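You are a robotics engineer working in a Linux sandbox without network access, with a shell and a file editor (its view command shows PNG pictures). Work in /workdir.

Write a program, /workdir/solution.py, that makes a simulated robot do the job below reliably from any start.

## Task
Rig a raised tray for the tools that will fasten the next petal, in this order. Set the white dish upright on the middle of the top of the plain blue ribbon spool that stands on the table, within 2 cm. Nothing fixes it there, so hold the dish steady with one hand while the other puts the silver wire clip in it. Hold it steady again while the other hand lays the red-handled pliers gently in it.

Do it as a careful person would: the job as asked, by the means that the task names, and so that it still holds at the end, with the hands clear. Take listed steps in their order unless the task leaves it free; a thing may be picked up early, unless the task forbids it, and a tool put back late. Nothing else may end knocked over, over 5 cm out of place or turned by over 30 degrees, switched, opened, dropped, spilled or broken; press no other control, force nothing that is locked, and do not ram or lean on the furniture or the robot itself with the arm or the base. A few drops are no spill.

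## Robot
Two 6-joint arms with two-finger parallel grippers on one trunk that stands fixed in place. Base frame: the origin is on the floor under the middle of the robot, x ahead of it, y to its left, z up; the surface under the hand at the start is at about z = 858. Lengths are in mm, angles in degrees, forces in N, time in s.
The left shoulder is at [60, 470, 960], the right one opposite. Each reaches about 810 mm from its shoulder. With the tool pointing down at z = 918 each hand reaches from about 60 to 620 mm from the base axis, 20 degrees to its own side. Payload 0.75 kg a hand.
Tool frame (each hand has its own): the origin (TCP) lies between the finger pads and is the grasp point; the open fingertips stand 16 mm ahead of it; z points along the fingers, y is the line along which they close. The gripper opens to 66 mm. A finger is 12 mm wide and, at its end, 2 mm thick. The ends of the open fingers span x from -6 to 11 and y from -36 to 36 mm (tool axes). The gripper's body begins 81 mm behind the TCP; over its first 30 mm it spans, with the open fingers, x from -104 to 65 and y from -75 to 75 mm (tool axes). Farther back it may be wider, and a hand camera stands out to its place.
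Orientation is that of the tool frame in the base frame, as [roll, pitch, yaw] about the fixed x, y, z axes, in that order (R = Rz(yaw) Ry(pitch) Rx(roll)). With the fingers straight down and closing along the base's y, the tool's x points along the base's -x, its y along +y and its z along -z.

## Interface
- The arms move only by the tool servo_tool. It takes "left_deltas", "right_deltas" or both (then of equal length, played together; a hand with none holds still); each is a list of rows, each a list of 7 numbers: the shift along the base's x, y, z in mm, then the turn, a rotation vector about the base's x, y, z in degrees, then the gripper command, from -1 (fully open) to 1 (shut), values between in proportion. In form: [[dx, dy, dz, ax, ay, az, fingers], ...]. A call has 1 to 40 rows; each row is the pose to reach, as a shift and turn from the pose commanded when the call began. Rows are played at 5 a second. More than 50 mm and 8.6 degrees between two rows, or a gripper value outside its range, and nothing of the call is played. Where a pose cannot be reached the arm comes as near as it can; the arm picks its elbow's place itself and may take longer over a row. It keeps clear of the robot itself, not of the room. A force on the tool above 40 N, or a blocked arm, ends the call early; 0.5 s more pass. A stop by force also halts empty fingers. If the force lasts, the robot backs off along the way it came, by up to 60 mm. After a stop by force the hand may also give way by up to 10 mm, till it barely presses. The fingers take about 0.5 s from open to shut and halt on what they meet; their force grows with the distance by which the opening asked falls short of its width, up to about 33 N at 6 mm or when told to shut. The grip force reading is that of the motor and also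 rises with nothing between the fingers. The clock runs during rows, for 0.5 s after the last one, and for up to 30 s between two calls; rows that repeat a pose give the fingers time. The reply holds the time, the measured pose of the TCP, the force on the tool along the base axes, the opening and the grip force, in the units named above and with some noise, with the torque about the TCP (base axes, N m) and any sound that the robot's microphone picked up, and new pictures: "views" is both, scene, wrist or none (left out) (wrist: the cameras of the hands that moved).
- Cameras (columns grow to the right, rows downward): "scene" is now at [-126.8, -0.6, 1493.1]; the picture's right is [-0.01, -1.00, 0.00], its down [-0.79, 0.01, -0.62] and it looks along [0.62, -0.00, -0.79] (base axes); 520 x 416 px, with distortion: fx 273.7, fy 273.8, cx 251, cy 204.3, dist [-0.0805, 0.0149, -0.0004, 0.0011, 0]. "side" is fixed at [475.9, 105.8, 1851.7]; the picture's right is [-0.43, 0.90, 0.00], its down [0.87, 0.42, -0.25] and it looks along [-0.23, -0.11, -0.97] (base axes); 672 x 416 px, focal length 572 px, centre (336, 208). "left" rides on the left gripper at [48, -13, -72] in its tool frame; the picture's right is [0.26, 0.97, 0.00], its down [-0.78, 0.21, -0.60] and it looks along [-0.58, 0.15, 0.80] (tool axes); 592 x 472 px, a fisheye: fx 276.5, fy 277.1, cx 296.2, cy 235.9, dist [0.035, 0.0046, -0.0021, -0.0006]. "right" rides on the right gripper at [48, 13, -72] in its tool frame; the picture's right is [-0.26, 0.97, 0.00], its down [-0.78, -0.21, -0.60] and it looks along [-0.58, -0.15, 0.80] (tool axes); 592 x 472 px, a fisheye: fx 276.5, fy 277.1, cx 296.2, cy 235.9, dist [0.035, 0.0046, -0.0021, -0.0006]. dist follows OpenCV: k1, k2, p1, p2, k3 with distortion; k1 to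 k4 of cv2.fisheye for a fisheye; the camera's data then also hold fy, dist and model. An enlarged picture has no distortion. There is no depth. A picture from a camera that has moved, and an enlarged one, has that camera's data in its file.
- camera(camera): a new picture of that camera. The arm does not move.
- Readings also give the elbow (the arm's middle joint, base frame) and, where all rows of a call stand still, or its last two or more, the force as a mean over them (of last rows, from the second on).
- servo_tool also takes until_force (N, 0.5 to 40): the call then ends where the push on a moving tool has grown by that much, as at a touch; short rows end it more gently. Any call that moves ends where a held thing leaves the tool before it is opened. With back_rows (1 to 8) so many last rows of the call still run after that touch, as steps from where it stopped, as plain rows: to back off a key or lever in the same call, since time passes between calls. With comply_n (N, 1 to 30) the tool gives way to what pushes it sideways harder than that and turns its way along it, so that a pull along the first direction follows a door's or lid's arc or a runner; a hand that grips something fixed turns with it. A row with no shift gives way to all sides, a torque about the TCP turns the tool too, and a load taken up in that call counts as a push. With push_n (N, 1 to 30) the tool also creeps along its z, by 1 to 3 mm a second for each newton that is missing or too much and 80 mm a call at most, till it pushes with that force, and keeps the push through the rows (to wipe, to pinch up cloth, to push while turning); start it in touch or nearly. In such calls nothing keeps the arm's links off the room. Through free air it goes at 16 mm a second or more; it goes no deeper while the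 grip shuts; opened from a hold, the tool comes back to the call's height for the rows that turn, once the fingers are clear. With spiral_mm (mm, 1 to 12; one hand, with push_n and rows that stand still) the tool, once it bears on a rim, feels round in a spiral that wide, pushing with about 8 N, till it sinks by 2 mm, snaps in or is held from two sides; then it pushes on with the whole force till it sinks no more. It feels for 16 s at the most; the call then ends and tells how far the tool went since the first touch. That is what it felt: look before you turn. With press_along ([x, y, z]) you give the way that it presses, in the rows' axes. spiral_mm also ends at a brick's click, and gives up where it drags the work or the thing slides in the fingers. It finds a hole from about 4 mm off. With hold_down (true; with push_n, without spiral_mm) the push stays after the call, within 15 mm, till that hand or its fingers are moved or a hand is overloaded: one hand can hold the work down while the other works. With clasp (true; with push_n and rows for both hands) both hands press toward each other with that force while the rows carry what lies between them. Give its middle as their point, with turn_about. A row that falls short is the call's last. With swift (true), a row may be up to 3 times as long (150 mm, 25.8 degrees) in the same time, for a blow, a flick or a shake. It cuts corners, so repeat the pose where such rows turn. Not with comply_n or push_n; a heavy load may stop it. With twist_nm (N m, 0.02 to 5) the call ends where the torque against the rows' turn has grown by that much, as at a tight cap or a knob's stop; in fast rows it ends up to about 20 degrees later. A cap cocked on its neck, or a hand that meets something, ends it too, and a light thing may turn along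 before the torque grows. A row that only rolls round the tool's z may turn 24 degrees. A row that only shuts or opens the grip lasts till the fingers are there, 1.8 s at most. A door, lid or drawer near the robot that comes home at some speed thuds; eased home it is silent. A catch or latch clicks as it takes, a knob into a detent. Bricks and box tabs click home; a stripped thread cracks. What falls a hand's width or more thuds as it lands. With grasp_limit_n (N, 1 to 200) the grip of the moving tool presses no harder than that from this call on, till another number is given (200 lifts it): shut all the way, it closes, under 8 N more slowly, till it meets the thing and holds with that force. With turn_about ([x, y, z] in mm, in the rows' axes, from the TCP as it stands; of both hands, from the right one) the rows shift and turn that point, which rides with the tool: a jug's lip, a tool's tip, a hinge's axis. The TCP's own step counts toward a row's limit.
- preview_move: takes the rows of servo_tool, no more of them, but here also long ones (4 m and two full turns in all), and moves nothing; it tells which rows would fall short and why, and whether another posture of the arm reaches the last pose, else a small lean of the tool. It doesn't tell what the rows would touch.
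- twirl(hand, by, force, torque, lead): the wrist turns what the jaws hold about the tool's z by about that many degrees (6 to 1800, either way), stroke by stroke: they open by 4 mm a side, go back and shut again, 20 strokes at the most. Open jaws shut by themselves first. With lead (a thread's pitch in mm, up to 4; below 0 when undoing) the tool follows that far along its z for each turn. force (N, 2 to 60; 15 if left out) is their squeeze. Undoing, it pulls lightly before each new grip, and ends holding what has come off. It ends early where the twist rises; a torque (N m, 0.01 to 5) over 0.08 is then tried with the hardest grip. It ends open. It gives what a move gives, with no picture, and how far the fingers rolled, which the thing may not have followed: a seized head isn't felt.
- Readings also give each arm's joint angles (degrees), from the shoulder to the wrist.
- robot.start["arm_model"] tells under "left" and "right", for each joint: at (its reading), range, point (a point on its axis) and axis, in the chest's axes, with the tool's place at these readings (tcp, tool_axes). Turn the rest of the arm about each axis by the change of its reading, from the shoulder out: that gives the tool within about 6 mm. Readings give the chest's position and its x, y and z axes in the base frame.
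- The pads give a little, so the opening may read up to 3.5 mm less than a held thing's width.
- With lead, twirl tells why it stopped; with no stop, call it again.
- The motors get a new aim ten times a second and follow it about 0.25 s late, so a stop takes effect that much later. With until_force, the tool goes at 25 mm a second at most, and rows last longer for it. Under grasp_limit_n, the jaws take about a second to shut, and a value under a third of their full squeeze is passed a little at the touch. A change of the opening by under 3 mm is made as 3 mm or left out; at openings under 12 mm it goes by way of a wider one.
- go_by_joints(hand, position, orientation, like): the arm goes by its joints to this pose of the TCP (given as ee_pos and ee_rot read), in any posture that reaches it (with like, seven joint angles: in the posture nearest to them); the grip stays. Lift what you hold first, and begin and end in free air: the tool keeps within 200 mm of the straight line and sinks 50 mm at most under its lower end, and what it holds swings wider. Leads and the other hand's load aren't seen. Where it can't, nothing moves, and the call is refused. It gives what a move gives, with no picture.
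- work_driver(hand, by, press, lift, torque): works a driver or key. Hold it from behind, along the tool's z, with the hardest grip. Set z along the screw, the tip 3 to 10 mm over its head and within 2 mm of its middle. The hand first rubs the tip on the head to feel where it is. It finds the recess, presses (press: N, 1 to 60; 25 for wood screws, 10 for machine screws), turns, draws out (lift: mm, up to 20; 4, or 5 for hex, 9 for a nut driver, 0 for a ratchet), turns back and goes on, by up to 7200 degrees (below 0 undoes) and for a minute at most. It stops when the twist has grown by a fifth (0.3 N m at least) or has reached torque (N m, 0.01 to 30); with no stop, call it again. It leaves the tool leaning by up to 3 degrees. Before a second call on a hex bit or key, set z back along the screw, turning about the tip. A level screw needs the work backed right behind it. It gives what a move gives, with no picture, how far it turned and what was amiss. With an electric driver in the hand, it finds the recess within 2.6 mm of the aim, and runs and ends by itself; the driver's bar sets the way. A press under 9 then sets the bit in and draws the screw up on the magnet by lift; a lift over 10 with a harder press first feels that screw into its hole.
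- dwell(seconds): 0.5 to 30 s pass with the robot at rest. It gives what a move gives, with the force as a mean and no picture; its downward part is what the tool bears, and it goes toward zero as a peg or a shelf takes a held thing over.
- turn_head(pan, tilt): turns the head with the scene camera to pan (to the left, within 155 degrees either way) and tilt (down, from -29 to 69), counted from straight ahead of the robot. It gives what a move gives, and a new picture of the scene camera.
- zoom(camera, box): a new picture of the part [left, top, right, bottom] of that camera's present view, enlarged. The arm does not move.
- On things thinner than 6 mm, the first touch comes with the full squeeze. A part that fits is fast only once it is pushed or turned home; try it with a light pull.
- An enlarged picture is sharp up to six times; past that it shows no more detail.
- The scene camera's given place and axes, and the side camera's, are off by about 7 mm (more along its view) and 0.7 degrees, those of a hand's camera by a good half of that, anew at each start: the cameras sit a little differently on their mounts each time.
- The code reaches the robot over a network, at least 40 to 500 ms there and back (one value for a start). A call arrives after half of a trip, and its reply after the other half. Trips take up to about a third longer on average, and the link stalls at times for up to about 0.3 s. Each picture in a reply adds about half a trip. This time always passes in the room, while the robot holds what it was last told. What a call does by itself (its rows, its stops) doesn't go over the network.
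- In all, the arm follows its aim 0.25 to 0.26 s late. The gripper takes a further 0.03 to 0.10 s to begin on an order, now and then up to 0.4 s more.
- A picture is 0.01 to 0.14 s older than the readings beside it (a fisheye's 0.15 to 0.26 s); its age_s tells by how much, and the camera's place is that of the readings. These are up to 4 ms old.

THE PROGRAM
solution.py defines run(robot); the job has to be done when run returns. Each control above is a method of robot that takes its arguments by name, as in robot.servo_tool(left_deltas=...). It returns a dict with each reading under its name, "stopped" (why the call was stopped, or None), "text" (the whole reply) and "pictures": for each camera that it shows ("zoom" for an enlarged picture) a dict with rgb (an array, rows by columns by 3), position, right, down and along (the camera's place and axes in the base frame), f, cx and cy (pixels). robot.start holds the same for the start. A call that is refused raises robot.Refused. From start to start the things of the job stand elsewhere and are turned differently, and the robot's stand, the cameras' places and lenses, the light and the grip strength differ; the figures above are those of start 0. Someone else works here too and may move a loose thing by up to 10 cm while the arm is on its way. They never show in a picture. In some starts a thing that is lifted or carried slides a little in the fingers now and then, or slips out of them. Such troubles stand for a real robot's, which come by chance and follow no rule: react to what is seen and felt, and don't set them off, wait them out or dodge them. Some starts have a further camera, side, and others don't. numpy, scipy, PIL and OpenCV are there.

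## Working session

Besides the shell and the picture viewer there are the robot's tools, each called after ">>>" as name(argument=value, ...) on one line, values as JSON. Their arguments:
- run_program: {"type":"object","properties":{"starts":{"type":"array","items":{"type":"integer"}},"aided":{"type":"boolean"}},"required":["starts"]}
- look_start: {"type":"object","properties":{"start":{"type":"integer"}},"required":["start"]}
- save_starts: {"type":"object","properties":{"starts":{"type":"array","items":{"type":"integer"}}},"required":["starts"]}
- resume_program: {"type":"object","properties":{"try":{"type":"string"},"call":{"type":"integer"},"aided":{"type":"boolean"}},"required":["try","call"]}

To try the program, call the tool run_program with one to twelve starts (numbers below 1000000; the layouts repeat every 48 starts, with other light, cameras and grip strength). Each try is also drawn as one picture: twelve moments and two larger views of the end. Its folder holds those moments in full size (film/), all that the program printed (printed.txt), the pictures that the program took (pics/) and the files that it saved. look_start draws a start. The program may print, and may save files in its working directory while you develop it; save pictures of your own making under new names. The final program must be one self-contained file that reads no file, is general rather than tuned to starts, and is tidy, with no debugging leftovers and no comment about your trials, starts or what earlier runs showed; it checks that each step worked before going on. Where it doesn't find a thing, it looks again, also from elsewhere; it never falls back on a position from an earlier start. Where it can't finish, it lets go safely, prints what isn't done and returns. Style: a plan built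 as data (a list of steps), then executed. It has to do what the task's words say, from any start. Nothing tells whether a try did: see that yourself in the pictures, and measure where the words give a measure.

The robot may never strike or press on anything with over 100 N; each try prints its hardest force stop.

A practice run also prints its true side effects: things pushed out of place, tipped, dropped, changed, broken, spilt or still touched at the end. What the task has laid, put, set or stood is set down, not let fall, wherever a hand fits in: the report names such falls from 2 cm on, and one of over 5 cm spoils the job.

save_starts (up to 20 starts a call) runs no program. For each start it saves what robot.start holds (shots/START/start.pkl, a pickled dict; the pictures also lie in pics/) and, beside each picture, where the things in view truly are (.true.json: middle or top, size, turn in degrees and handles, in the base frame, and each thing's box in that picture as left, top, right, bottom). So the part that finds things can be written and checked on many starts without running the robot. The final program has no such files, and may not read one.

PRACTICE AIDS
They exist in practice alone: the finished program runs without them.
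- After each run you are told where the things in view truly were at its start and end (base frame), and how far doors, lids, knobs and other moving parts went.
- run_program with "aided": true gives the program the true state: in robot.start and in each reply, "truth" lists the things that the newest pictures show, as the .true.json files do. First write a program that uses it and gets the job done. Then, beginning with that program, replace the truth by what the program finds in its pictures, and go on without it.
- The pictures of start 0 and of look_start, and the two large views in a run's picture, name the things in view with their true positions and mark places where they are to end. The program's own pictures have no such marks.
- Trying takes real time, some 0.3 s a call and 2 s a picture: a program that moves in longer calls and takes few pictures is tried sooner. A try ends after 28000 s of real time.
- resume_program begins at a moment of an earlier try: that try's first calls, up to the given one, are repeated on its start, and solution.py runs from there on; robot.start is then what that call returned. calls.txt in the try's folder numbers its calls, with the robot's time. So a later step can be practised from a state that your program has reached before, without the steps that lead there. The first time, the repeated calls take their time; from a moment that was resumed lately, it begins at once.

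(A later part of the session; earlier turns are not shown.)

```bash
cd /workdir && cat src/60_plan.py src/70_room.py
```

```text
# ----------------------------------------------------------------------------
# Choosing hands and poses by reach and room
# ----------------------------------------------------------------------------
WALL_LEAN, WALL_GRIP_RADIUS, WALL_GRIP_DEPTH, DISH_OPENING = 24.0, 53.5, 3.0, 28.0
DISH_BALLS = np.vstack([np.c_[heading(np.arange(0.0, 360.0, 15.0)) * r + UP * z, np.full(24, size)]
                        for r, z, size in ((53.0, 31.0, 2.5), (46.0, 17.0, 3.0), (30.0, 3.0, 3.0))])

Tool = namedtuple("Tool", "name find half_height holds openings widths release balls middle rest side_leans rolls")
CLIP = Tool(
    name="clip", find=find_clip, half_height=CLIP_HALF_HEIGHT, holds=[upright([0.0, 0.0, 0.0])],
    openings=(40.0, 22.0), widths=(2.5, 18.0), release=20.0,
    balls=np.array([(x, 0, 0, 6) for x in (-26, -13, 0, 13, 26)], float), middle=0.0,
    rest=upright(UP * (DISH_FLOOR + CLIP_HALF_HEIGHT)), side_leans=(0, -10, 10, -20, 20), rolls=(0, -12, 12, -24, 24))
PLIERS = Tool(  # taken by one handle, which leaves their spring slack
    name="pliers", find=find_pliers, half_height=PLIERS_HALF_HEIGHT,
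    holds=[upright([-36.0, side * 18.5, 0.0], -side * 32.0) for side in (-1.0, 1.0)],
    openings=(34.0,), widths=(6.0, 19.0), release=24.0,
    balls=np.array([(x, side * y, 0, r) for side in (-1, 1) for x, y, r in (
        (33, 6, 4), (16, 6, 5), (-10, 14, 7), (-28, 13, 7), (-42, 23, 8), (-54, 30, 8), (-66, 31, 7), (-78, 31, 6))], float),
    middle=-22.0, rest=Pose(np.array([4.0, 0.0, 22.5]), turn([0.0, 17.5, 0.0])), side_leans=(0,), rolls=(0, -10, 10))

Pinch = namedtuple("Pinch", "toward flip slant")  # azimuth on the rim; which finger is inside; lean along the rim
PINCHES = [Pinch(*p) for p in product(np.arange(0.0, 360.0, 12.0), (False, True), (0.0, -18.0, 18.0, 35.0))]
Move = namedtuple("Move", "merit arm grip goal pinch")  # an arm takes a thing by a grip to a goal
NO_MOVE = Move(-np.inf, None, None, None, None)


def comfort(margin, enough):
    """Merit of a margin: zero when there is enough of it, falling ever faster below that."""
    return -10.0 * (np.maximum(enough - np.asarray(margin), 0.0) / enough) ** 2


def best_of(moves):
    return max(moves, key=lambda move: move.merit, default=NO_MOVE)


def dish_grip(pinch):
    """The gripper's pose in the dish's frame when it pinches the wall."""
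    axes = tool_axes(pinch.toward + (-90.0 if pinch.flip else 90.0), WALL_LEAN - 0.11 * pinch.slant, pinch.toward)
    rim = heading(pinch.toward) * WALL_GRIP_RADIUS + UP * DISH_HEIGHT - PAD_MIDDLE * axes[:, 0]
    return (Pose(rim, axes).backed(-10.0) @ turned([0.0, pinch.slant, 0.0])).backed(10.0 - WALL_GRIP_DEPTH)


def fingertip_height(pose, opening):
    corners = [(x, side * (opening / 2 + 1.5), FINGERTIP) for x in (-0.5, 9.5) for side in (-1.0, 1.0)]
    return float(pose.apply(corners)[:, 2].min())


def tool_grip(tool, hold, flip, lean, side_lean):
    """The gripper's pose in a lying tool's frame, with the fingertips down at its underside."""
    pose = tool.holds[hold] @ turned([side_lean, lean, 0.0]) @ Pose(np.zeros(3), tool_axes(180.0 * flip))
    pose = pose.shifted(-PAD_MIDDLE * pose.R[:, 0])
    return pose.backed((fingertip_height(pose, tool.openings[-1]) + tool.half_height) / pose.R[2, 2])


def lowest(balls):
    return float((balls[:, 2] - balls[:, 3]).min())


def raised(arm, pose, rise):
    """The pose `rise` mm higher, leant toward the shoulder as far as reach demands."""
    height = lowest(arm.shape(pose)) + rise
    axis = heading(azimuth(arm.shoulder - pose.p) + 90.0)
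    tried = []
    for lean in (0.0, 5.0, 10.0, 16.0, 24.0, 32.0):
        leant = Pose(pose.p, turn(axis * lean) @ pose.R)
        tried.append(leant.shifted(UP * (height - lowest(arm.shape(leant)))))
        if arm.ease(tried[-1]) > 4.0:
            return tried[-1]
    return max(tried, key=arm.ease)


def rest_pose(arm):
    return Pose(np.array([270.0, 430.0 * arm.side, TABLE + 230.0]), TOOL_DOWN)


def gap_to_spool(balls, spool):
    return gap_to_pillar(balls, spool.p, SPOOL_RADIUS, TABLE + SPOOL_HEIGHT)


def gap_to_dish(balls, dish):
    return gap_to_pillar(balls, dish.p, DISH_RADIUS, dish.p[2] + DISH_HEIGHT)


def gap_to_table(balls):
    """Height over the table, where things of some height may stand outside the work area."""
    outside = np.any(np.abs(balls[:, :2] - WORK_MIDDLE[:2]) > WORK_HALF, axis=1) & (balls[:, 0] > WORK_MIDDLE[0] - 100.0)
    return float((balls[:, 2] - balls[:, 3] - TABLE - 50.0 * outside).min())


def pinch_merit(arm, dish, pinch, spool=None):
    """How well an arm can pinch the dish there; `spool` is given where it stands beside the dish."""
    pose = dish @ dish_grip(pinch)
    ease = min(arm.ease(pose), arm.ease(pose.backed(40.0)))
    if ease < 0.0:
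        return -np.inf
    merit = comfort(ease, 20.0) + comfort(ease, 70.0) / 20.0 - 0.5 * pinch.flip - ((pinch.slant - 8.0) / 25.0) ** 2
    if spool is not None:
        balls = arm.balls(pose, DISH_OPENING)
        merit += 3.0 * comfort(min(gap_to_spool(balls, spool), gap_to_table(balls[2 * len(FINGER_BALLS):])), 25.0)
    return float(merit)


def plan_dish(arms, dish, spool):
    """The best way to take the dish (`pinch`) and to stand it on the spool (`goal`, turned to suit the arm)."""
    top = spool.shifted(UP * SPOOL_HEIGHT)
    beside = spool if dish.p[2] < TABLE + SPOOL_HEIGHT / 2 else None
    moves = []
    for arm, (flip, slant) in product(arms, sorted({pinch[1:] for pinch in PINCHES})):
        pinches = [pinch for pinch in PINCHES if pinch[1:] == (flip, slant)]
        takes = [pinch_merit(arm, dish, pinch, beside) for pinch in pinches]
        sets = [pinch_merit(arm, top, pinch) for pinch in pinches]
        for (take, first), (put, last) in product(zip(takes, pinches), zip(sets, pinches)):
            swing = wrap(last.toward - first.toward)
            merit = take + put - abs(swing) / 200.0 - level_distance(arm.shoulder, dish.p) / 200.0
            moves.append(Move(merit, arm, None, swing, first))
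    best = best_of(moves)
    if best.merit == -np.inf:
        return NO_MOVE
    return best._replace(grip=dish_grip(best.pinch), goal=upright(top.p, best.goal))


class ToolPlanner:
    """Finds how one arm can pick a tool off the table and lay it in the dish while the other holds that."""

    def __init__(self, arms, tool, spool, dish):
        self.arms, self.tool, self.spool, self.dish = arms, tool, spool, dish
        self.grips = list(product(range(len(tool.holds)), (False, True), np.arange(-42.0, 43.0, 7.0), tool.side_leans))
        self.holds, self.lays = {}, {}

    def holds_of(self, arm):
        """The pinches within an arm's reach: their merits, the pinches, and the arm's balls in each."""
        if arm not in self.holds:
            rated = [(pinch_merit(arm, self.dish, pinch), pinch) for pinch in PINCHES]
            rated = [(merit, pinch) for merit, pinch in rated if merit > -np.inf]
            balls = [arm.balls(self.dish @ dish_grip(pinch), 8.0) for _, pinch in rated]
            self.holds[arm] = np.array([merit for merit, _ in rated]), [pinch for _, pinch in rated], np.array(balls)
        return self.holds[arm]

    def pick_merit(self, arm, grip, lying):
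        pose = lying @ tool_grip(self.tool, *grip)
        ease = min(arm.ease(pose), arm.ease(pose.shifted(UP * 35.0)))
        if ease < 0.0:
            return -np.inf
        low, high = (arm.balls(pose.shifted(UP * rise), self.tool.openings[0]) for rise in (0.0, 35.0))
        balls = np.vstack([low, high])
        gap = min(gap_to_spool(balls, self.spool), gap_to_dish(balls, self.dish),
                  gap_to_table(low[2 * len(FINGER_BALLS):]) - 8.0)
        if gap < 2.0:
            return -np.inf
        return float(comfort(ease, 16.0) + comfort(gap, 20.0) - (grip[2] / 30.0) ** 2 - (grip[3] / 12.0) ** 2)

    def lay(self, arm, grip):
        """The best way to lay the tool in the dish from this grip."""
        if (arm, grip) not in self.lays:
            self.lays[arm, grip] = self.search_lay(arm, tool_grip(self.tool, *grip))
        return self.lays[arm, grip]

    def search_lay(self, arm, grip):
        merits, pinches, holding = self.holds_of(arm.other)
        dish_balls = place_balls(self.dish, DISH_BALLS)
        best = NO_MOVE

        def gaps(balls):
            flat = holding.reshape(-1, 4)
            each = (cdist(flat[:, :3], balls[:, :3]) - balls[:, 3]).min(1) - flat[:, 3]
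            return each.reshape(len(holding), -1).min(1)

        for roll, yaw in product(self.tool.rolls if pinches else (), np.arange(0.0, 360.0, 12.0)):
            goal = upright(self.dish.p, yaw) @ self.tool.rest @ turned([roll, 0.0, 0.0])
            pose = goal @ grip
            ease = min(arm.ease(pose), arm.ease(pose.shifted(UP * 20.0)))
            merit = comfort(ease, 20.0) - (roll / 15.0) ** 2
            if ease < 0.0 or merit <= best.merit:
                continue
            balls = arm.balls(pose, self.tool.release)
            merit += comfort(gap_between(balls[np.r_[3:9, 12:len(balls)]], dish_balls) + 2.0, 8.0)
            room, load_room = gaps(balls), gaps(place_balls(goal, self.tool.balls))
            totals = merit + merits + comfort(room, 35.0) + comfort(load_room, 16.0)
            totals[(room < 6.0) | (load_room < 3.0)] = -np.inf
            if totals.max() > best.merit:
                best = Move(float(totals.max()), arm, grip, goal, pinches[np.argmax(totals)])
        return best

    def picks(self, lying):
        rated = [(self.pick_merit(arm, grip, lying), arm, grip) for arm, grip in product(self.arms, self.grips)]
        return sorted((pick for pick in rated if pick[0] > -np.inf), key=lambda pick: -pick[0])

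    def direct(self, lying):
        """The best way from where the tool lies into the dish."""
        best = NO_MOVE
        for merit, arm, grip in self.picks(lying):
            if merit > best.merit:
                lay = self.lay(arm, grip)
                best = best_of([best, lay._replace(merit=merit + lay.merit)])
        return best

    def detour(self, lying, spots):
        """The best way to put the tool down on one of these spots, so that it can then go into the dish."""
        plain = [pair for pair in product(self.arms, self.grips) if pair[1][3] == 0]
        good = sorted(plain, key=lambda pair: -self.lay(*pair).merit)[:6]
        places = []
        for spot, yaw in product(spots, np.arange(0.0, 360.0, 20.0)):
            place = on_table(spot, yaw, self.tool.half_height) @ upright([-self.tool.middle, 0.0, 0.0])
            merit = max(self.pick_merit(*pair, place) + self.lay(*pair).merit for pair in good)
            places.append((merit - level_distance(place.p, lying.p) / 400.0, place))
        best = NO_MOVE
        picks = self.picks(lying)
        for (merit, place), (pick_merit, arm, grip) in product(sorted(places, key=lambda p: -p[0]), picks[:12]):
            if merit + 0.5 * pick_merit > best.merit:
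                total = merit + 0.5 * (pick_merit + self.pick_merit(arm, grip, place))
                best = best_of([best, Move(total, arm, tool_grip(self.tool, *grip), place, None)])
        return best


# ----------------------------------------------------------------------------
# The room: where things are, and ways between them
# ----------------------------------------------------------------------------
ROOM_WANTED = np.array([18.0, 28.0, 35.0, 0.0])  # to the table, to spool and dish, to the other arm, to the reach's end
HEAD_LOOKS = (  # pan, tilt, and the middles of the close-ups
    (0.0, 50.0, [(405.0, y) for y in (-290.0, 0.0, 290.0)]),
    (18.0, 44.0, [(x, y) for x in (300.0, 520.0) for y in (120.0, 380.0)]),
    (-18.0, 44.0, [(x, y) for x in (300.0, 520.0) for y in (-120.0, -380.0)]))
HAND_LOOKS = ((330.0, 280.0), (500.0, 280.0), (500.0, 100.0), (350.0, 60.0))  # of the left hand; the right mirrors them


def pillar_points(foot, radius, height):
    ring = heading(np.arange(0.0, 360.0, 15.0)) * radius
    return foot.apply(np.vstack([ring + UP * z for z in np.linspace(0.0, height, 3)]))


def bare_spots(views):
    """Places on the table with nothing in sight within a tool's length."""
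    plane = Map(views, upright(WORK_MIDDLE), WORK_HALF, 3.0)
    ground = cv2.medianBlur(np.clip(plane.rgb, 0, 255).astype(np.uint8), 41).astype(np.float32)
    odd = np.abs(plane.rgb - ground).mean(-1) > 0.35 * (ground.mean(-1) + 25.0)
    odd &= cv2.dilate(redness(plane.rgb), np.ones((31, 31), np.uint8)) < 0.6
    disc = cv2.getStructuringElement(cv2.MORPH_ELLIPSE, (51, 51))
    bare = cv2.filter2D((plane.seen & ~odd).astype(np.float32), -1, disc / disc.sum(), borderType=cv2.BORDER_CONSTANT) > 0.97
    return plane.points[::14, ::14][bare[::14, ::14]]


class Room:
    """What is known of the things, the head that looks for them, and safe ways for the arms."""

    def __init__(self, link, arms):
        self.link, self.arms = link, arms
        self.spool = self.dish = None
        self.head_picture = None
        self.head_shift = np.zeros(3)
        self.overview = []

    @property
    def stacked(self):
        return self.dish is not None and self.dish.p[2] > TABLE + SPOOL_HEIGHT / 2

    def hulls(self):
        """Points around the spool and the dish, as far as they are known."""
        things = ((self.spool, SPOOL_RADIUS, SPOOL_HEIGHT), (self.dish, DISH_RADIUS, DISH_HEIGHT))
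        return [pillar_points(foot, radius + 4.0, height + 3.0) for foot, radius, height in things if foot]

    def aim_head(self, pan, tilt):
        self.head_picture = self.link.call("turn_head", pan=pan, tilt=tilt)["pictures"]["scene"]

    def close_up(self, point, half):
        """An enlarged view of the head's camera, `half` mm to each side of a point."""
        wide = View(self.head_picture, upright(self.head_shift))
        size = half / wide.pixel_size(point) * np.array([1.0, 0.8])
        middle = np.clip(wide.project(point), size, wide.free.shape[::-1] - size)
        box = [int(edge) for edge in np.r_[middle - size, middle + size]]
        view = View(self.link.call("zoom", camera="scene", box=box)["pictures"]["zoom"], upright(self.head_shift))
        for arm in self.arms:
            view.hide(arm.shape() + [0, 0, 0, 8.0])
        return view

    def head_look(self, pan, tilt, middles):
        self.aim_head(pan, tilt)
        return [self.close_up(on_table(middle).p, 195.0) for middle in middles]

    def vantages(self):
        """Views of the table: first the head's overview, then from elsewhere."""
        yield self.overview
        for look in HEAD_LOOKS[1:]:
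            views = self.head_look(*look)
            self.aim_head(*HEAD_LOOKS[0][:2])
            yield views
        for arm in self.arms:
            for x, y in HAND_LOOKS:
                middle = np.array([x, y * arm.side, TABLE + 165.0])
                away = azimuth(middle - arm.shoulder)
                self.travel(arm, raised(arm, Pose(middle, tool_axes(away, 10.0, away + 180.0)), 0.0))
                yield [arm.look()]
            self.travel(arm, rest_pose(arm))

    def search(self, name, find):
        """Look for a thing from one vantage after the other."""
        for views in self.vantages():
            found = find(views)
            if found is not None:
                self.withdraw()
                return found
        raise Trouble(f"the {name} is nowhere to be seen")

    def level_head(self, view, spool):
        """Slide the head's camera along its line of sight till the spool that it sees stands on the table."""
        ray = spool.p - view.pose.p
        shift = ray * (TABLE - spool.p[2]) / ray[2]
        self.head_shift = self.head_shift + shift
        for other in self.overview:
            other.pose = other.pose.shifted(shift)
        return on_table(spool.p + shift)

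    def spot_spool(self):
        """Look closely for the bare spool near where it was. Returns whether it is there."""
        view = self.close_up(self.spool.p + UP * SPOOL_HEIGHT / 2, 150.0)
        spool = find_bare_spool([view], self.spool, 170.0)
        if spool is not None:
            self.spool = on_table(onto_level(view, spool.p, TABLE))
        return spool is not None

    def spot_stack(self):
        """Look for the dish on top of the spool. Returns whether it is there."""
        top = self.spool.shifted(UP * SPOOL_HEIGHT)
        dish = find_dish(self.overview, top, 170.0)
        if dish is None or abs(dish.p[2] - top.p[2]) > 16.0:
            return False
        view = self.close_up(dish.p, 110.0)
        dish = fit_outline(view, dish, dish_outline)[0]
        middle = onto_level(view, dish.apply(UP * DISH_HEIGHT), top.p[2] + DISH_HEIGHT)
        spool = follow_spool_under(view, dish, on_table(middle), 14.0)
        if spool is None:
            return False
        self.spool = on_table(onto_level(view, spool.apply(UP * SPOOL_HEIGHT / 2), TABLE + SPOOL_HEIGHT / 2))
        self.dish = Pose(middle - dish.R[:, 2] * DISH_HEIGHT, dish.R if dish.tilt > 8.0 else np.eye(3))
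        return True

    def survey(self):
        """Clear the head's view and find the spool and the dish."""
        self.withdraw()
        self.overview = self.head_look(*HEAD_LOOKS[0])
        if self.spool is not None and self.spot_stack():
            return
        whole = upright(WORK_MIDDLE), WORK_HALF + SPOOL_HEIGHT
        spool = find_bare_spool(self.overview, *whole)
        if spool is not None and self.spool is None:
            self.spool = self.level_head(most_central(self.overview, spool.p), spool)
        else:
            self.spool = on_table((spool or self.search("spool", lambda views: find_bare_spool(views, *whole))).p)
        self.dish = None
        hulls = self.hulls()
        dish = self.search("dish", lambda views: find_dish([view.without(hulls) for view in views], *whole))
        self.dish = on_table(dish.p)

    def find_on_table(self, tool, views):
        """A tool that lies on the table, or None. The pliers' steel is not to be taken for the clip."""
        whole = upright(WORK_MIDDLE), WORK_HALF
        views = [view.without(self.hulls()) for view in views]
        pliers = find_pliers(views, *whole)
        if tool is PLIERS:
            return pliers
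        hulls = [pliers.apply(list(product((-95.0, PLIERS_NOSE + 8.0), (-24.0, 24.0), (-8.0, 8.0))))] if pliers else []
        return find_clip([view.without(hulls) for view in views], *whole)

    def margins(self, arm, pose, other):
        balls = arm.shape(pose)
        gaps = [gap_to_spool(balls, self.spool)] if self.spool else []
        gaps += [gap_to_dish(balls, self.dish)] if self.dish else []
        return np.array([gap_to_table(balls), min(gaps, default=np.inf), gap_between(balls, other), arm.ease(pose)])

    def routes(self, arm, goal):
        """Lists of stops on the way to a goal, the lowest and shortest first."""
        def at_least(pose, height):
            rise = TABLE + height - lowest(arm.shape(pose))
            return raised(arm, pose, rise) if rise > 3.0 else pose

        start = arm.pose
        first, last = arm.unfold(start), arm.unfold(goal)
        floor = lowest(arm.shape(start))
        yield [goal]
        for height in (45.0, 95.0, 130.0, 165.0, 210.0):
            for share in (0.8, 0.65, 0.5, 0.35, 0.2) if arm.load and floor < TABLE + 60.0 else ():
                climb = arm.fold(first + share * (last - first))
                climb = climb.shifted(UP * (floor - lowest(arm.shape(climb))))
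                yield [climb, at_least(climb, height), at_least(goal, height), goal]
            yield [at_least(start, height), at_least(goal, height), goal]
        yield [at_least(start, 150.0), rest_pose(arm), at_least(goal, 150.0), goal]

    def travel(self, arm, goal):
        """Take an arm to a pose, clear of the table, the things and the other arm."""
        other = arm.other.shape()
        needed = np.min([ROOM_WANTED, self.margins(arm, arm.pose, other), self.margins(arm, goal, other)], 0) - 3.0
        best, least = None, 10.0
        for stops in self.routes(arm, goal):
            legs = [(a, b) for a, b in zip([arm.pose] + stops, stops) if np.abs(a.way_to(b)).max() > 2.0]
            poses = [pose for leg in legs for pose in arm.path(*leg, 30.0)] + [goal]
            shortfall = np.max([needed - self.margins(arm, pose, other) for pose in poses])
            if shortfall < least - 1.0:
                best, least = legs, shortfall
            if least <= 1.0:
                break
        if best is None:
            raise Trouble(f"the {arm.name} arm finds no clear way")
        for _, stop in best:
            arm.move(stop, 18.0 if arm.load else 28.0)

    def withdraw(self):
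        """Both arms to their places of rest, the one farther from the spool first."""
        middle = self.spool.p if self.spool else WORK_MIDDLE
        for arm in sorted(self.arms, key=lambda arm: -np.linalg.norm(arm.pose.p - middle)):
            if np.linalg.norm(arm.pose.p - rest_pose(arm).p) > 25.0:
                self.travel(arm, rest_pose(arm))
```

```bash
cd /workdir && cat src/80_job.py src/dev_common.py
```

```text
# ----------------------------------------------------------------------------
# The steps of the job
# ----------------------------------------------------------------------------
CENTRED_WITHIN = 13.0
IN_SIGHT = np.array([15.0, 0.0, 75.0])  # where, in the tool's frame, the open hand sees the whole dish


class Job:
    def __init__(self, robot):
        self.link = Link(robot)
        self.arms = left, right = Arm(self.link, "left"), Arm(self.link, "right")
        left.other, right.other = right, left
        self.room = Room(self.link, self.arms)
        self.offered = set()  # tools that have been brought over the dish
        self.detours = {CLIP.name: 0, PLIERS.name: 0}
        self.lying = self.move = self.lay_gauge = None

    # -- What is done --------------------------------------------------------
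    def dish_is_set(self):
        room = self.room
        return room.stacked and room.dish.tilt < 8.0 and level_distance(room.dish.p, room.spool.p) < CENTRED_WITHIN

    def is_in_dish(self, tool):
        room = self.room
        if tool.name not in self.offered or not room.stacked:
            return False
        view = room.close_up(room.dish.p + UP * 20.0, 110.0)
        if shows_pliers_in(view, room.dish):
            return tool is PLIERS or room.find_on_table(CLIP, room.overview) is None
        return tool is CLIP and shows_clip_in(view, room.dish)

    # -- Gauging the hands ---------------------------------------------------
    def gauge_hands(self):
        """Learn how each hand and its camera truly stand, from two looks at the spool."""
        room = self.room
        for arm in [arm for arm in self.arms if not arm.gauged and not room.stacked]:
            toward = azimuth(arm.shoulder - room.spool.p)
            middle = Pose(room.spool.p + UP * SPOOL_HEIGHT, tool_axes(toward + 180.0, 30.0, toward)).backed(105.0)
            arm.set_opening(FULL_OPENING)
            hands, views = [], []
            for aside in (-40.0, 40.0):
                room.travel(arm, raised(arm, middle.shifted(heading(toward + 90.0) * aside * arm.side), 0.0))
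                hands.append(arm.pose)
                views.append(arm.look())
            change = arm.gauge_camera(views)
            for hand, view in zip(hands, views):
                view.pose = view.pose.shifted(hand.R @ change)
            first, last = (find_bare_spool([view], room.spool, 90.0) for view in views)
            if first is None or last is None:
                raise Trouble(f"the {arm.name} hand does not see the spool")
            if max(level_distance(first.p, last.p), level_distance(last.p, room.spool.p) / 4.0) > 12.0:
                raise Trouble("the spool is not where it was")
            step = hands[1].p - hands[0].p
            arm.correct(last, room.spool, wrap(azimuth(step) - azimuth(step + first.p - last.p)))
            room.travel(arm, rest_pose(arm))
            before = room.spool
            if not room.spot_spool() or level_distance(before.p, room.spool.p) > 5.0:
                raise Trouble("the spool is not where it was")
            arm.gauged = True

    # -- The dish ------------------------------------------------------------
    def sight_dish(self, arm, view):
        """Bring an arm's idea of where the standing dish is in line with its camera."""
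        room = self.room
        seen = follow_dish(view, room.dish, 11.0, 4.0)
        if seen is None:
            raise Trouble("the dish is not where it was")
        if not room.stacked:
            room.dish = on_table(seen.p)
        arm.correct(seen, room.dish)

    def pinch_dish(self, arm, pinch):
        room, grip = self.room, dish_grip(pinch)
        arm.set_opening(DISH_OPENING)
        room.travel(arm, raised(arm, (room.dish @ grip).backed(45.0), 22.0))
        self.sight_dish(arm, arm.look())
        arm.move((room.dish @ grip).backed(34.0), 10.0)
        self.sight_dish(arm, arm.look())
        pose = room.dish @ grip
        arm.way_out = pose.backed(42.0)
        arm.move(pose.backed(24.0), 6.0)
        arm.settle(pose.backed(24.0), 2.0, 2)
        arm.move(pose, 5.0)
        arm.shut()
        if not 0.7 < arm.opening < 9.0:
            raise Trouble(f"the {arm.name} hand missed the wall of the dish")

    def dish_in_hand(self, arm, view):
        """Check that the dish is still held, and see how it sits in the fingers."""
        expected = arm.pose @ arm.load.pose
        seen = follow_dish(view, expected, 7.0, 5.0)
        if arm.opening < 0.7 or not shows_china(view, seen or expected):
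            raise Trouble("the dish is not in the fingers")
        arm.load = arm.load._replace(pose=arm.pose.inverse() @ (seen or expected))

    def take_dish(self):
        room = self.room
        self.move = move = plan_dish(self.arms, room.dish, room.spool)
        if move.arm is None:
            raise Trouble("the dish is out of reach")
        arm = move.arm
        self.pinch_dish(arm, move.pinch)
        arm.load, room.dish = Load(move.grip.inverse(), DISH_BALLS, arm.pose), None
        arm.move(raised(arm, arm.pose, 26.0), 8.0)
        self.dish_in_hand(arm, arm.look())

    def set_dish(self):
        room, arm = self.room, self.move.arm

        def hand_pose(rise):
            top = on_table(room.spool.p, self.move.goal.yaw, SPOOL_HEIGHT + rise)
            return top @ arm.load.pose.inverse()

        for _ in range(3):
            room.travel(arm, raised(arm, hand_pose(0.0), 22.0))
            view = arm.look()
            self.dish_in_hand(arm, view)
            seen = follow_spool_under(view, arm.pose @ arm.load.pose, room.spool, 9.0)
            if seen is not None:
                break
            room.travel(arm, raised(arm, arm.load.home, 26.0))
            if not room.spot_spool():
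                raise Trouble("the spool is not where it was")
        else:
            raise Trouble("the spool is not under the dish")
        arm.correct(upright(seen.p), room.spool)
        arm.move(hand_pose(12.0), 6.0)
        arm.settle(hand_pose(12.0), 2.0, 2)
        view = arm.look()
        self.dish_in_hand(arm, view)
        seen = follow_spool_under(view, arm.pose @ arm.load.pose, room.spool, 5.0)
        if seen is None:
            raise Trouble("the spool is not under the dish")
        arm.correct(upright(seen.p), room.spool)
        arm.move(hand_pose(7.0), 4.0)
        if not arm.touch_down(22.0):
            raise Trouble("the spool does not take the dish")
        arm.load, room.dish = None, room.spool.shifted(UP * SPOOL_HEIGHT)
        arm.way_out = arm.pose.backed(42.0)

    def hold_dish(self):
        """The free hand takes hold of the dish, once the hand with the tool is out of its way."""
        room, arm = self.room, self.move.arm
        hold = room.dish @ dish_grip(self.move.pinch)
        needs = np.vstack([arm.other.balls(pose) for pose in (hold, raised(arm.other, hold.backed(45.0), 60.0))])
        outward = unit((rest_pose(arm).p - arm.pose.p) * [1.0, 1.0, 0.0])
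        for distance in np.arange(0.0, 260.0, 40.0):
            waiting = arm.pose.shifted(outward * distance)
            if gap_between(arm.shape(waiting), needs) > 50.0:
                break
        room.travel(arm, waiting)
        self.pinch_dish(arm.other, self.move.pinch)

    def release_dish(self):
        for arm in self.arms:
            if arm.way_out is not None and arm.load is None:
                arm.open_gently(20.0)
                arm.move(arm.way_out, 6.0)
                arm.way_out = None

    # -- The tools -----------------------------------------------------------
    def choose_way(self, tool):
        """Find the tool and settle on a way into the dish, first putting it down more handily if need be."""
        room = self.room
        self.lying = room.search(tool.name, partial(room.find_on_table, tool))
        planner = ToolPlanner(self.arms, tool, room.spool, room.dish)
        self.move = planner.direct(self.lying)
        if self.move.merit < -7.0 and self.detours[tool.name] < 3:
            views = [view.without(room.hulls()) for view in room.overview]
            detour = planner.detour(self.lying, bare_spots(views))
            if detour.merit > self.move.merit + 3.0:
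                self.move = detour
                self.take_tool(tool)
                self.put_down(detour.arm, detour.goal @ detour.arm.load.pose.inverse())
                self.detours[tool.name] += 1
                room.survey()
                return self.choose_way(tool)
        if self.move.arm is None:
            raise Trouble(f"no hand can take the {tool.name} to the dish")

    def gauge_at_dish(self):
        """While it is still empty, learn how the hand truly stands in the posture in which it will lay the tool down."""
        room, arm = self.room, self.move.arm
        axes = (self.move.goal @ self.move.grip).R
        arm.set_opening(FULL_OPENING)
        room.travel(arm, raised(arm, Pose(room.dish.p + UP * DISH_HEIGHT - axes @ IN_SIGHT, axes), 0.0))
        self.sight_dish(arm, arm.look())
        self.lay_gauge = arm.true_shift, arm.true_turn

    def sight_tool(self, arm, tool):
        """See from close by where the tool lies."""
        expected = self.lying
        seen = tool.find([arm.look().without(self.room.hulls())], on_table(expected.p), 95.0)
        if seen is not None and tool is CLIP and abs(wrap(seen.yaw - expected.yaw)) > 90.0:
            seen = seen @ turned(UP * 180.0)
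        if seen is None or level_distance(seen.p, expected.p) > 30.0 or abs(wrap(seen.yaw - expected.yaw)) > 22.0:
            raise Trouble(f"the {tool.name} is not where it was")
        arm.true_shift = arm.true_shift + UP * (TABLE + tool.half_height - seen.p[2])
        self.lying = on_table(seen.p, seen.yaw, tool.half_height)

    def touch_table(self, arm, pose):
        """Bring the fingertips down to the table, under a pose of the hand."""
        pose = pose.shifted(UP * (TABLE - fingertip_height(pose, arm.opening)))
        arm.move(pose.shifted(UP * 11.0), 6.0)
        if not arm.touch_down(28.0):
            raise Trouble(f"the {arm.name} hand does not feel the table")
        arm.true_shift = arm.true_shift + UP * np.clip(pose.p[2] - arm.pose.p[2], -8.0, 14.0)

    def take_tool(self, tool):
        room, arm, grip = self.room, self.move.arm, self.move.grip
        arm.set_opening(tool.openings[0])
        room.travel(arm, raised(arm, self.lying @ grip, 65.0))
        self.sight_tool(arm, tool)
        for _ in range(3):
            arm.move((self.lying @ grip).shifted(UP * 30.0), 10.0)
            self.sight_tool(arm, tool)
            arm.way_out = (self.lying @ grip).shifted(UP * 32.0)
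            self.touch_table(arm, self.lying @ grip)
            self.sight_tool(arm, tool)
            miss = (self.lying.inverse() @ arm.pose).way_to(grip)
            across = unit(grip.R[:, 1] * [1.0, 1.0, 0.0])
            along = np.cross(across, UP)
            if abs(miss[:3] @ along) < 5.0 and abs(miss[:3] @ across) < 7.0 and miss[2] > -7.0 and abs(miss[5]) < 9.0:
                break
        else:
            raise Trouble(f"the fingers do not get round the {tool.name}")
        for opening in tool.openings[1:]:
            arm.set_opening(opening)
            arm.touch_down(12.0)
        arm.shut()
        if not tool.widths[0] < arm.opening < tool.widths[1]:
            raise Trouble(f"the {arm.name} hand missed the {tool.name}")
        in_hand = grip.shifted(-along * (miss[:3] @ along)).inverse()
        arm.load, arm.way_out = Load(in_hand, tool.balls, arm.pose), None
        arm.move(raised(arm, arm.pose, 32.0), 8.0)
        self.tool_in_hand(arm, tool, arm.look())

    def tool_in_hand(self, arm, tool, view):
        """Check that the tool is still held, and see how the pliers sit in the fingers."""
        if not tool.widths[0] < arm.opening < tool.widths[1]:
            raise Trouble(f"the {tool.name} is not in the fingers")
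        if tool is PLIERS:
            seen, match = fit_pliers(view, arm.pose @ arm.load.pose, [4.0, 4.0, 4.0, 3.0, 3.0, 3.0])
            if match > 0.8:
                arm.load = arm.load._replace(pose=arm.pose.inverse() @ seen)

    def lay_tool(self, tool):
        room, arm, goal = self.room, self.move.arm, self.move.goal
        clear = room.dish.p[2] + DISH_HEIGHT - lowest(place_balls(goal, tool.balls))

        def hand_pose():
            return goal @ arm.load.pose.inverse()

        self.offered.add(tool.name)
        arm.true_shift, arm.true_turn = self.lay_gauge
        room.travel(arm, raised(arm, hand_pose(), clear + 22.0))
        view = arm.look()
        self.tool_in_hand(arm, tool, view)
        view.hide(arm.shape()[len(arm.balls()):] + [0, 0, 0, 3.0])
        seen = follow_dish(view, room.dish, 3.0, 1.5)
        if seen is not None:
            arm.correct(upright(seen.p), room.dish)
        arm.way_out = raised(arm, hand_pose(), clear + 15.0)
        arm.move(raised(arm, hand_pose(), clear + 4.0), 6.0)
        arm.move(hand_pose().shifted(UP * 12.0), 5.0)
        arm.touch_down(24.0)
        arm.load = None
        arm.open_gently(max(tool.release, arm.opening + 10.0))
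        arm.move(arm.way_out, 6.0)
        arm.way_out = None
        room.travel(arm, rest_pose(arm))

    def put_down(self, arm, pose):
        """Set what the hand carries down at a pose of the hand, and let go of it."""
        self.room.travel(arm, raised(arm, pose, 28.0))
        arm.move(pose.shifted(UP * 12.0), 6.0)
        arm.touch_down(30.0)
        arm.load = None
        arm.open_gently(min(arm.opening + 22.0, FULL_OPENING))
        arm.move(raised(arm, arm.pose.backed(10.0), 30.0), 8.0)
        arm.way_out = None

    def let_go_safely(self):
        """After trouble: put back what is still carried, then free both hands, the one at the dish last."""
        for arm in sorted(self.arms, key=lambda arm: (arm.load is None, arm.opening < 9.0)):
            try:
                if arm.load and arm.opening > 0.7:
                    if arm.way_out is not None:
                        arm.move(arm.way_out, 6.0)
                    self.put_down(arm, arm.load.home)
                elif arm.load:
                    arm.load = None
                    arm.move(raised(arm, arm.pose, 40.0), 8.0)
                elif arm.way_out is not None:
                    if arm.opening > 0.7:
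                        arm.open_gently(min(arm.opening + 17.0, FULL_OPENING) if arm.grip > 0.9 else arm.opening)
                    arm.move(arm.way_out, 6.0)
                arm.way_out = None
            except Trouble as trouble:
                print(f"While letting go: {trouble}.")


# ----------------------------------------------------------------------------
# The plan
# ----------------------------------------------------------------------------
Stage = namedtuple("Stage", "aim is_done steps")
PLAN = [
    Stage("the dish stands on the middle of the spool", Job.dish_is_set, [
        Job.gauge_hands,
        Job.take_dish,
        Job.set_dish,
        Job.release_dish]),
    Stage("the clip is in the dish", partial(Job.is_in_dish, tool=CLIP), [
        partial(Job.choose_way, tool=CLIP),
        Job.gauge_at_dish,
        partial(Job.take_tool, tool=CLIP),
        Job.hold_dish,
        partial(Job.lay_tool, tool=CLIP),
        Job.release_dish]),
    Stage("the pliers lie in the dish", partial(Job.is_in_dish, tool=PLIERS), [
        partial(Job.choose_way, tool=PLIERS),
        Job.gauge_at_dish,
        partial(Job.take_tool, tool=PLIERS),
        Job.hold_dish,
        partial(Job.lay_tool, tool=PLIERS),
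        Job.release_dish]),
]
ROUNDS = 14


def run(robot):
    """Look what is done, work through the first stage that is not, and so on till all are."""
    job = Job(robot)
    to_do = PLAN
    for rounds_left in range(ROUNDS, -1, -1):
        try:
            job.room.survey()
            to_do = list(dropwhile(lambda stage: stage.is_done(job), PLAN))
            if not to_do or not rounds_left:
                break
            for step in to_do[0].steps:
                step(job)
        except Trouble as trouble:
            print(f"Trouble: {trouble}.")
            job.let_go_safely()
    for stage in to_do:
        print(f"Not done: {stage.aim}.")
    if not to_do:
        print("Done: the dish stands on the spool with the clip and the pliers in it.")


# ---- development instrumentation ----
import pickle, time, traceback
np.set_printoptions(linewidth=200,suppress=True,precision=1)
_out=open('dev.txt','w'); _L=[None]; _N=[0]; LOG=[]; CALLS=[]; ZOOMS=[]; _T={}
def say(*a):
    print('%3d %5.0f'%(_N[0],_L[0].readings.get('time_s',0) if _L[0] else 0),*a,file=_out); _out.flush()
NAMES={'sprinkle dish':'dish','spare plain ribbon spool':'spool','wire clip':'clip','needle nose pliers':'pliers'}
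def fmt(x):
    if isinstance(x,Move): return 'None' if x.arm is None else f'Move({x.merit:.1f} {x.arm.name} z={x.grip.R[:,2].round(2).tolist()} f{int(x.grip.R[0,0]>0)} goal={fmt(x.goal)} {x.pinch and [float(v) for v in x.pinch]})'
    if isinstance(x,Pose): return f'<{x.p} y{x.yaw:.0f} t{x.tilt:.1f}>'
    if isinstance(x,Arm): return x.name
    if isinstance(x,Tool): return x.name
    if isinstance(x,tuple): return '('+', '.join(fmt(v) for v in x)+')'
    if isinstance(x,(float,np.floating)): return f'{x:.2f}'
    if isinstance(x,(View,list)) or callable(x): return '.'
    return str(x)
_call=Link.call
def call(self,control,**k):
    _L[0]=self; _N[0]+=1
    r=_call(self,control,**k)
    if control=='servo_tool': CALLS.append((_N[0],k,{a:b for a,b in r.items() if a not in ('pictures','truth','text')},dict(_T)))
    if r.get('stopped'): say('STOPPED',r['stopped'],[r.get(k) for k in ('left_ft_force','right_ft_force')])
    for t in r.get('truth') or []:
        n=NAMES.get(t['name'])
        if n:
            v=(tuple(t['centre']),t['yaw'],t['tilt'])
            if _T.get(n)!=v: _T[n]=v; say('      TRUE',n,*v)
    if 'sound' in r.get('text','').lower() or 'thud' in r.get('text','').lower(): say('SOUND',[l for l in r['text'].split('\n') if 'sound' in l.lower() or 'thud' in l.lower()])
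    if _F[0] is not None and control=='servo_tool': a=_F[0]; _F[1].append((a.pose.p.copy(),a.reading('ft_force')[2]))
    return r
Link.call=call
_F=[None,[]]
_feel=Arm.touch_down
def feel(self,limit,**k):
    _F[0]=self; _F[1]=[(self.pose.p.copy(),self.reading('ft_force')[2])]
    try: r=_feel(self,limit,**k)
    finally:
        _F[0]=None; p0=_F[1][0][0]
        say('    feel',self.name,'lim %.1f'%limit,'drift',(self.pose.p-p0)[:2],' '.join('%.1f/%.0f'%(p0[2]-p[2],f) for p,f in _F[1]))
    say('    ->',r); return r
Arm.touch_down=feel
_move=Arm.move
def move(self,goal,stride=25.):
    d=self.pose.way_to(goal); _move(self,goal,stride); e=goal.way_to(self.pose)
    say('    move',self.name,'by %.0f/%.0f'%(np.linalg.norm(d[:3]),np.linalg.norm(d[3:])),'to',goal.p,'err',e[:3],'%.1f'%np.linalg.norm(e[3:]),'ease %.0f'%self.ease(goal),'w',self.opening)
Arm.move=move
_corr=Arm.correct
def corr(self,seen,true,swing=0.):
    _corr(self,seen,true,swing); say('    correct',self.name,'seen-true',seen.p-true.p,'tilt %.1f'%seen.tilt,'now',self.true_shift,turn_vector(self.true_turn))
Arm.correct=corr
_look=Arm.look
def look(self):
    v=_look(self); LOG.append((_N[0],self.name,tuple(v.pose),np.packbits(v.free>0),tuple(self.pose),self.opening)); say('    look',self.name,fmt(self.pose),'w',self.opening); return v
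Arm.look=look
def _wrap(owner,name,enter=False,args=False):
    f=getattr(owner,name) if not isinstance(owner,dict) else owner[name]
    def g(*a,**k):
        if enter: say('>',name,*[fmt(x) for x in a[1:]],*[fmt(x) for x in k.values()])
        t=time.time(); r=f(*a,**k)
        if not enter or r is not None: say('   ',name,*([fmt(x) for x in a[1:]] if args else []),'=',fmt(r),'(%.1fs)'%(time.time()-t) if time.time()-t>2 else '')
        return r
    if isinstance(owner,dict): owner[name]=g
    else: setattr(owner,name,g)
    return f,g
_sub={}
for n in 'finger_offset follow_dish find_bare_spool find_dish follow_spool_under fit_pliers find_clip shows_clip_in shows_pliers_in plan_dish'.split(): f,g=_wrap(globals(),n); _sub[f]=g
_fo=fit_outline
def fit_outline(*a,**k):
    r=_fo(*a,**k); say('      outline',fmt(r)); return r
_bm=matches
def matches(plane,image,cover,*a):
    r=_bm(plane,image,cover,*a); say('      match',*[fmt(x)+('/%.2f'%clip_likeness(plane,image,x[0]) if cover is wire_cover else '') for x in r[:3]]); return r
_cu=Room.close_up
def close_up(self,*a):
    v=_cu(self,*a); ZOOMS.append((_N[0],tuple(v.pose),np.packbits(v.free>0),dict(_T))); return v
Room.close_up=close_up
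_st=Job.sight_tool
def sight_tool(self,arm,tool):
    _st(self,arm,tool); say('    sight',fmt(self.lying),'shift',arm.true_shift,'miss',(self.lying.inverse()@arm.pose).way_to(self.move.grip))
Job.sight_tool=sight_tool
_shut=Arm.shut
def shut(self):
    p=self.pose; _shut(self); say('    shut',self.name,self.opening,'moved',p.way_to(self.pose)[:3],'force',self.reading('ft_force'))
Arm.shut=shut
_dih=Job.dish_in_hand
def dih(self,arm,view):
    _dih(self,arm,view); p=self.move.pinch; fr=upright([0,0,0],p.toward); rel=fr.inverse()@self.move.grip@arm.load.pose@fr
    say('    inhand',[float(v) for v in p],'centre',rel.apply([0,0,33])-[0,0,33],'tilt',turn_between(UP,rel.R[:,2])[:2])
Job.dish_in_hand=dih
for n in ('direct','detour'): _wrap(ToolPlanner,n)
for n in 'gauge_hands gauge_at_dish take_dish set_dish hold_dish release_dish choose_way take_tool lay_tool put_down let_go_safely pinch_dish'.split(): f,g=_wrap(Job,n,True); _sub[f]=g
_sv=Room.survey
def survey(self):
    say('> survey'); _sv(self); say('  spool',fmt(self.spool),'dish',fmt(self.dish),'off %.1f'%level_distance(self.spool.p,self.dish.p),'head',self.head_shift)
Room.survey=survey
for st in PLAN:
    st.steps[:]=[partial(_sub[s.func],**s.keywords) if isinstance(s,partial) else _sub.get(s,s) for s in st.steps]
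_print=print
def print(*a,**k):
    _print(*a,**k)
    if 'file' not in k: say('PRINT',*a)
_run=run
def run(robot):
    try: _run(robot)
    except Exception: say(traceback.format_exc()); _print(traceback.format_exc()[-300:])
    finally: pickle.dump(dict(looks=LOG,calls=CALLS,zooms=ZOOMS),open('log.pkl','wb'))
```

>>> run_program(starts=[0,22], aided=true)

```text
start 0: the program ran to its end; ended at 548 s after 197 calls; force stops 0; side effects: none; picture: runs/014_start0/film.png
truly, at the start (base frame, mm): sprinkle dish middle [377.0, -199.0, 875.0], turned -129.0 degrees; spare plain ribbon spool middle [367.0, 39.0, 892.0], turned -179.0 degrees; wire clip middle [250.0, 215.0, 863.0], turned 33.0 degrees; needle nose pliers middle [367.0, 313.0, 864.0], turned 98.0 degrees; wire clip jaw middle [258.0, 210.0, 863.0], turned to -0.0 degrees (shut 0.0, open 30.0); pliers handle middle [408.0, 309.0, 864.0], turned to -0.0 degrees (shut 0.0, open 17.0); left mouse button middle [647.0, 405.0, 884.0], slid to -0.0 (shut 0.0, open 1.0); right mouse button middle [644.0, 433.0, 884.0], slid to -0.0 (shut 0.0, open 1.0)
truly, at the end (base frame, mm): sprinkle dish middle [376.0, 47.0, 943.0], turned -118.0 degrees; spare plain ribbon spool middle [367.0, 39.0, 892.0], turned -179.0 degrees; wire clip middle [371.0, 50.0, 938.0], turned 60.0 degrees; needle nose pliers middle [378.0, 68.0, 959.0], turned -83.0 degrees; pliers handle middle [337.0, 70.0, 965.0], turned to -0.0 degrees (shut 0.0, open 17.0); wire clip jaw middle [380.0, 49.0, 938.0], turned to -0.0 degrees (shut 0.0, open 30.0); scroll wheel middle [641.0, 418.0, 881.0], turned to 0.0 degrees (shut 0.0, open 360.0); right mouse button middle [644.0, 433.0, 884.0], slid to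 -0.0 (shut 0.0, open 1.0); left mouse button middle [647.0, 405.0, 884.0], slid to -0.0 (shut 0.0, open 1.0)
truly, parts that move: wire clip jaw turns from 0 (shut) to 30 (open) degrees: -0 at the start, -0 to 0.1 on the way, -0 at the end; pliers handle turns from 0 (shut) to 17 (open) degrees: -0 at the start, -0 to -0 on the way, -0 at the end; left mouse button slides from 0 (shut) to 1 (open) mm: -0 at the start, -0 to -0 on the way, -0 at the end; right mouse button slides from 0 (shut) to 1 (open) mm: -0 at the start, -0 to -0 on the way, -0 at the end; scroll wheel turns from 0 (shut) to 360 (open) degrees: 0 at the start, 0 to 0 on the way, 0 at the end
Trouble: the spool is not under the dish.
Done: the dish stands on the spool with the clip and the pliers in it.

start 22: the program ran to its end; ended at 527 s after 229 calls; force stops 0; side effects: none; picture: runs/014_start22/film.png
truly, at the start (base frame, mm): sprinkle dish middle [333.0, -215.0, 875.0], turned -179.0 degrees; spare plain ribbon spool middle [424.0, 99.0, 892.0], turned -175.0 degrees; wire clip middle [318.0, 15.0, 863.0], turned 95.0 degrees; needle nose pliers middle [379.0, 301.0, 864.0], turned 97.0 degrees; wire clip jaw middle [325.0, 20.0, 863.0], turned to -0.0 degrees (shut 0.0, open 30.0); pliers handle middle [420.0, 297.0, 864.0], turned to -0.0 degrees (shut 0.0, open 17.0); left mouse button middle [647.0, 355.0, 884.0], slid to -0.0 (shut 0.0, open 1.0); right mouse button middle [644.0, 383.0, 884.0], slid to -0.0 (shut 0.0, open 1.0)
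truly, at the end (base frame, mm): sprinkle dish middle [421.0, 85.0, 943.0], turned 176.0 degrees; spare plain ribbon spool middle [424.0, 99.0, 892.0], turned -175.0 degrees; wire clip middle [415.0, 86.0, 938.0], turned 62.0 degrees; needle nose pliers middle [436.0, 64.0, 958.0], turned 156.0 degrees; pliers handle middle [459.0, 98.0, 963.0], turned to -0.0 degrees (shut 0.0, open 17.0); wire clip jaw middle [423.0, 85.0, 938.0], turned to -0.0 degrees (shut 0.0, open 30.0); blue tub lid middle [600.0, 625.0, 916.0], turned -82.0 degrees; right mouse button middle [644.0, 383.0, 884.0], slid to -0.0 (shut 0.0, open 1.0)
truly, parts that move: wire clip jaw turns from 0 (shut) to 30 (open) degrees: -0 at the start, -0 to -0 on the way, -0 at the end; pliers handle turns from 0 (shut) to 17 (open) degrees: -0 at the start, -0 to -0 on the way, -0 at the end; left mouse button slides from 0 (shut) to 1 (open) mm: -0 at the start, -0 to -0 on the way, -0 at the end; right mouse button slides from 0 (shut) to 1 (open) mm: -0 at the start, -0 to -0 on the way, -0 at the end; scroll wheel turns from 0 (shut) to 360 (open) degrees: 0 at the start, 0 to 0 on the way, 0 at the end
Trouble: the dish is not where it was.
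Trouble: the dish is not where it was.
Trouble: the dish is not where it was.
Trouble: the dish is not where it was.
Trouble: the dish is not where it was.
Trouble: the dish is not where it was.
Trouble: the dish is not where it was.
Trouble: the dish is not where it was.
Trouble: the dish is not where it was.
Trouble: the dish is not where it was.
Trouble: the dish is not where it was.
Not done: the dish stands on the middle of the spool.
Not done: the clip is in the dish.
Not done: the pliers lie in the dish.
```

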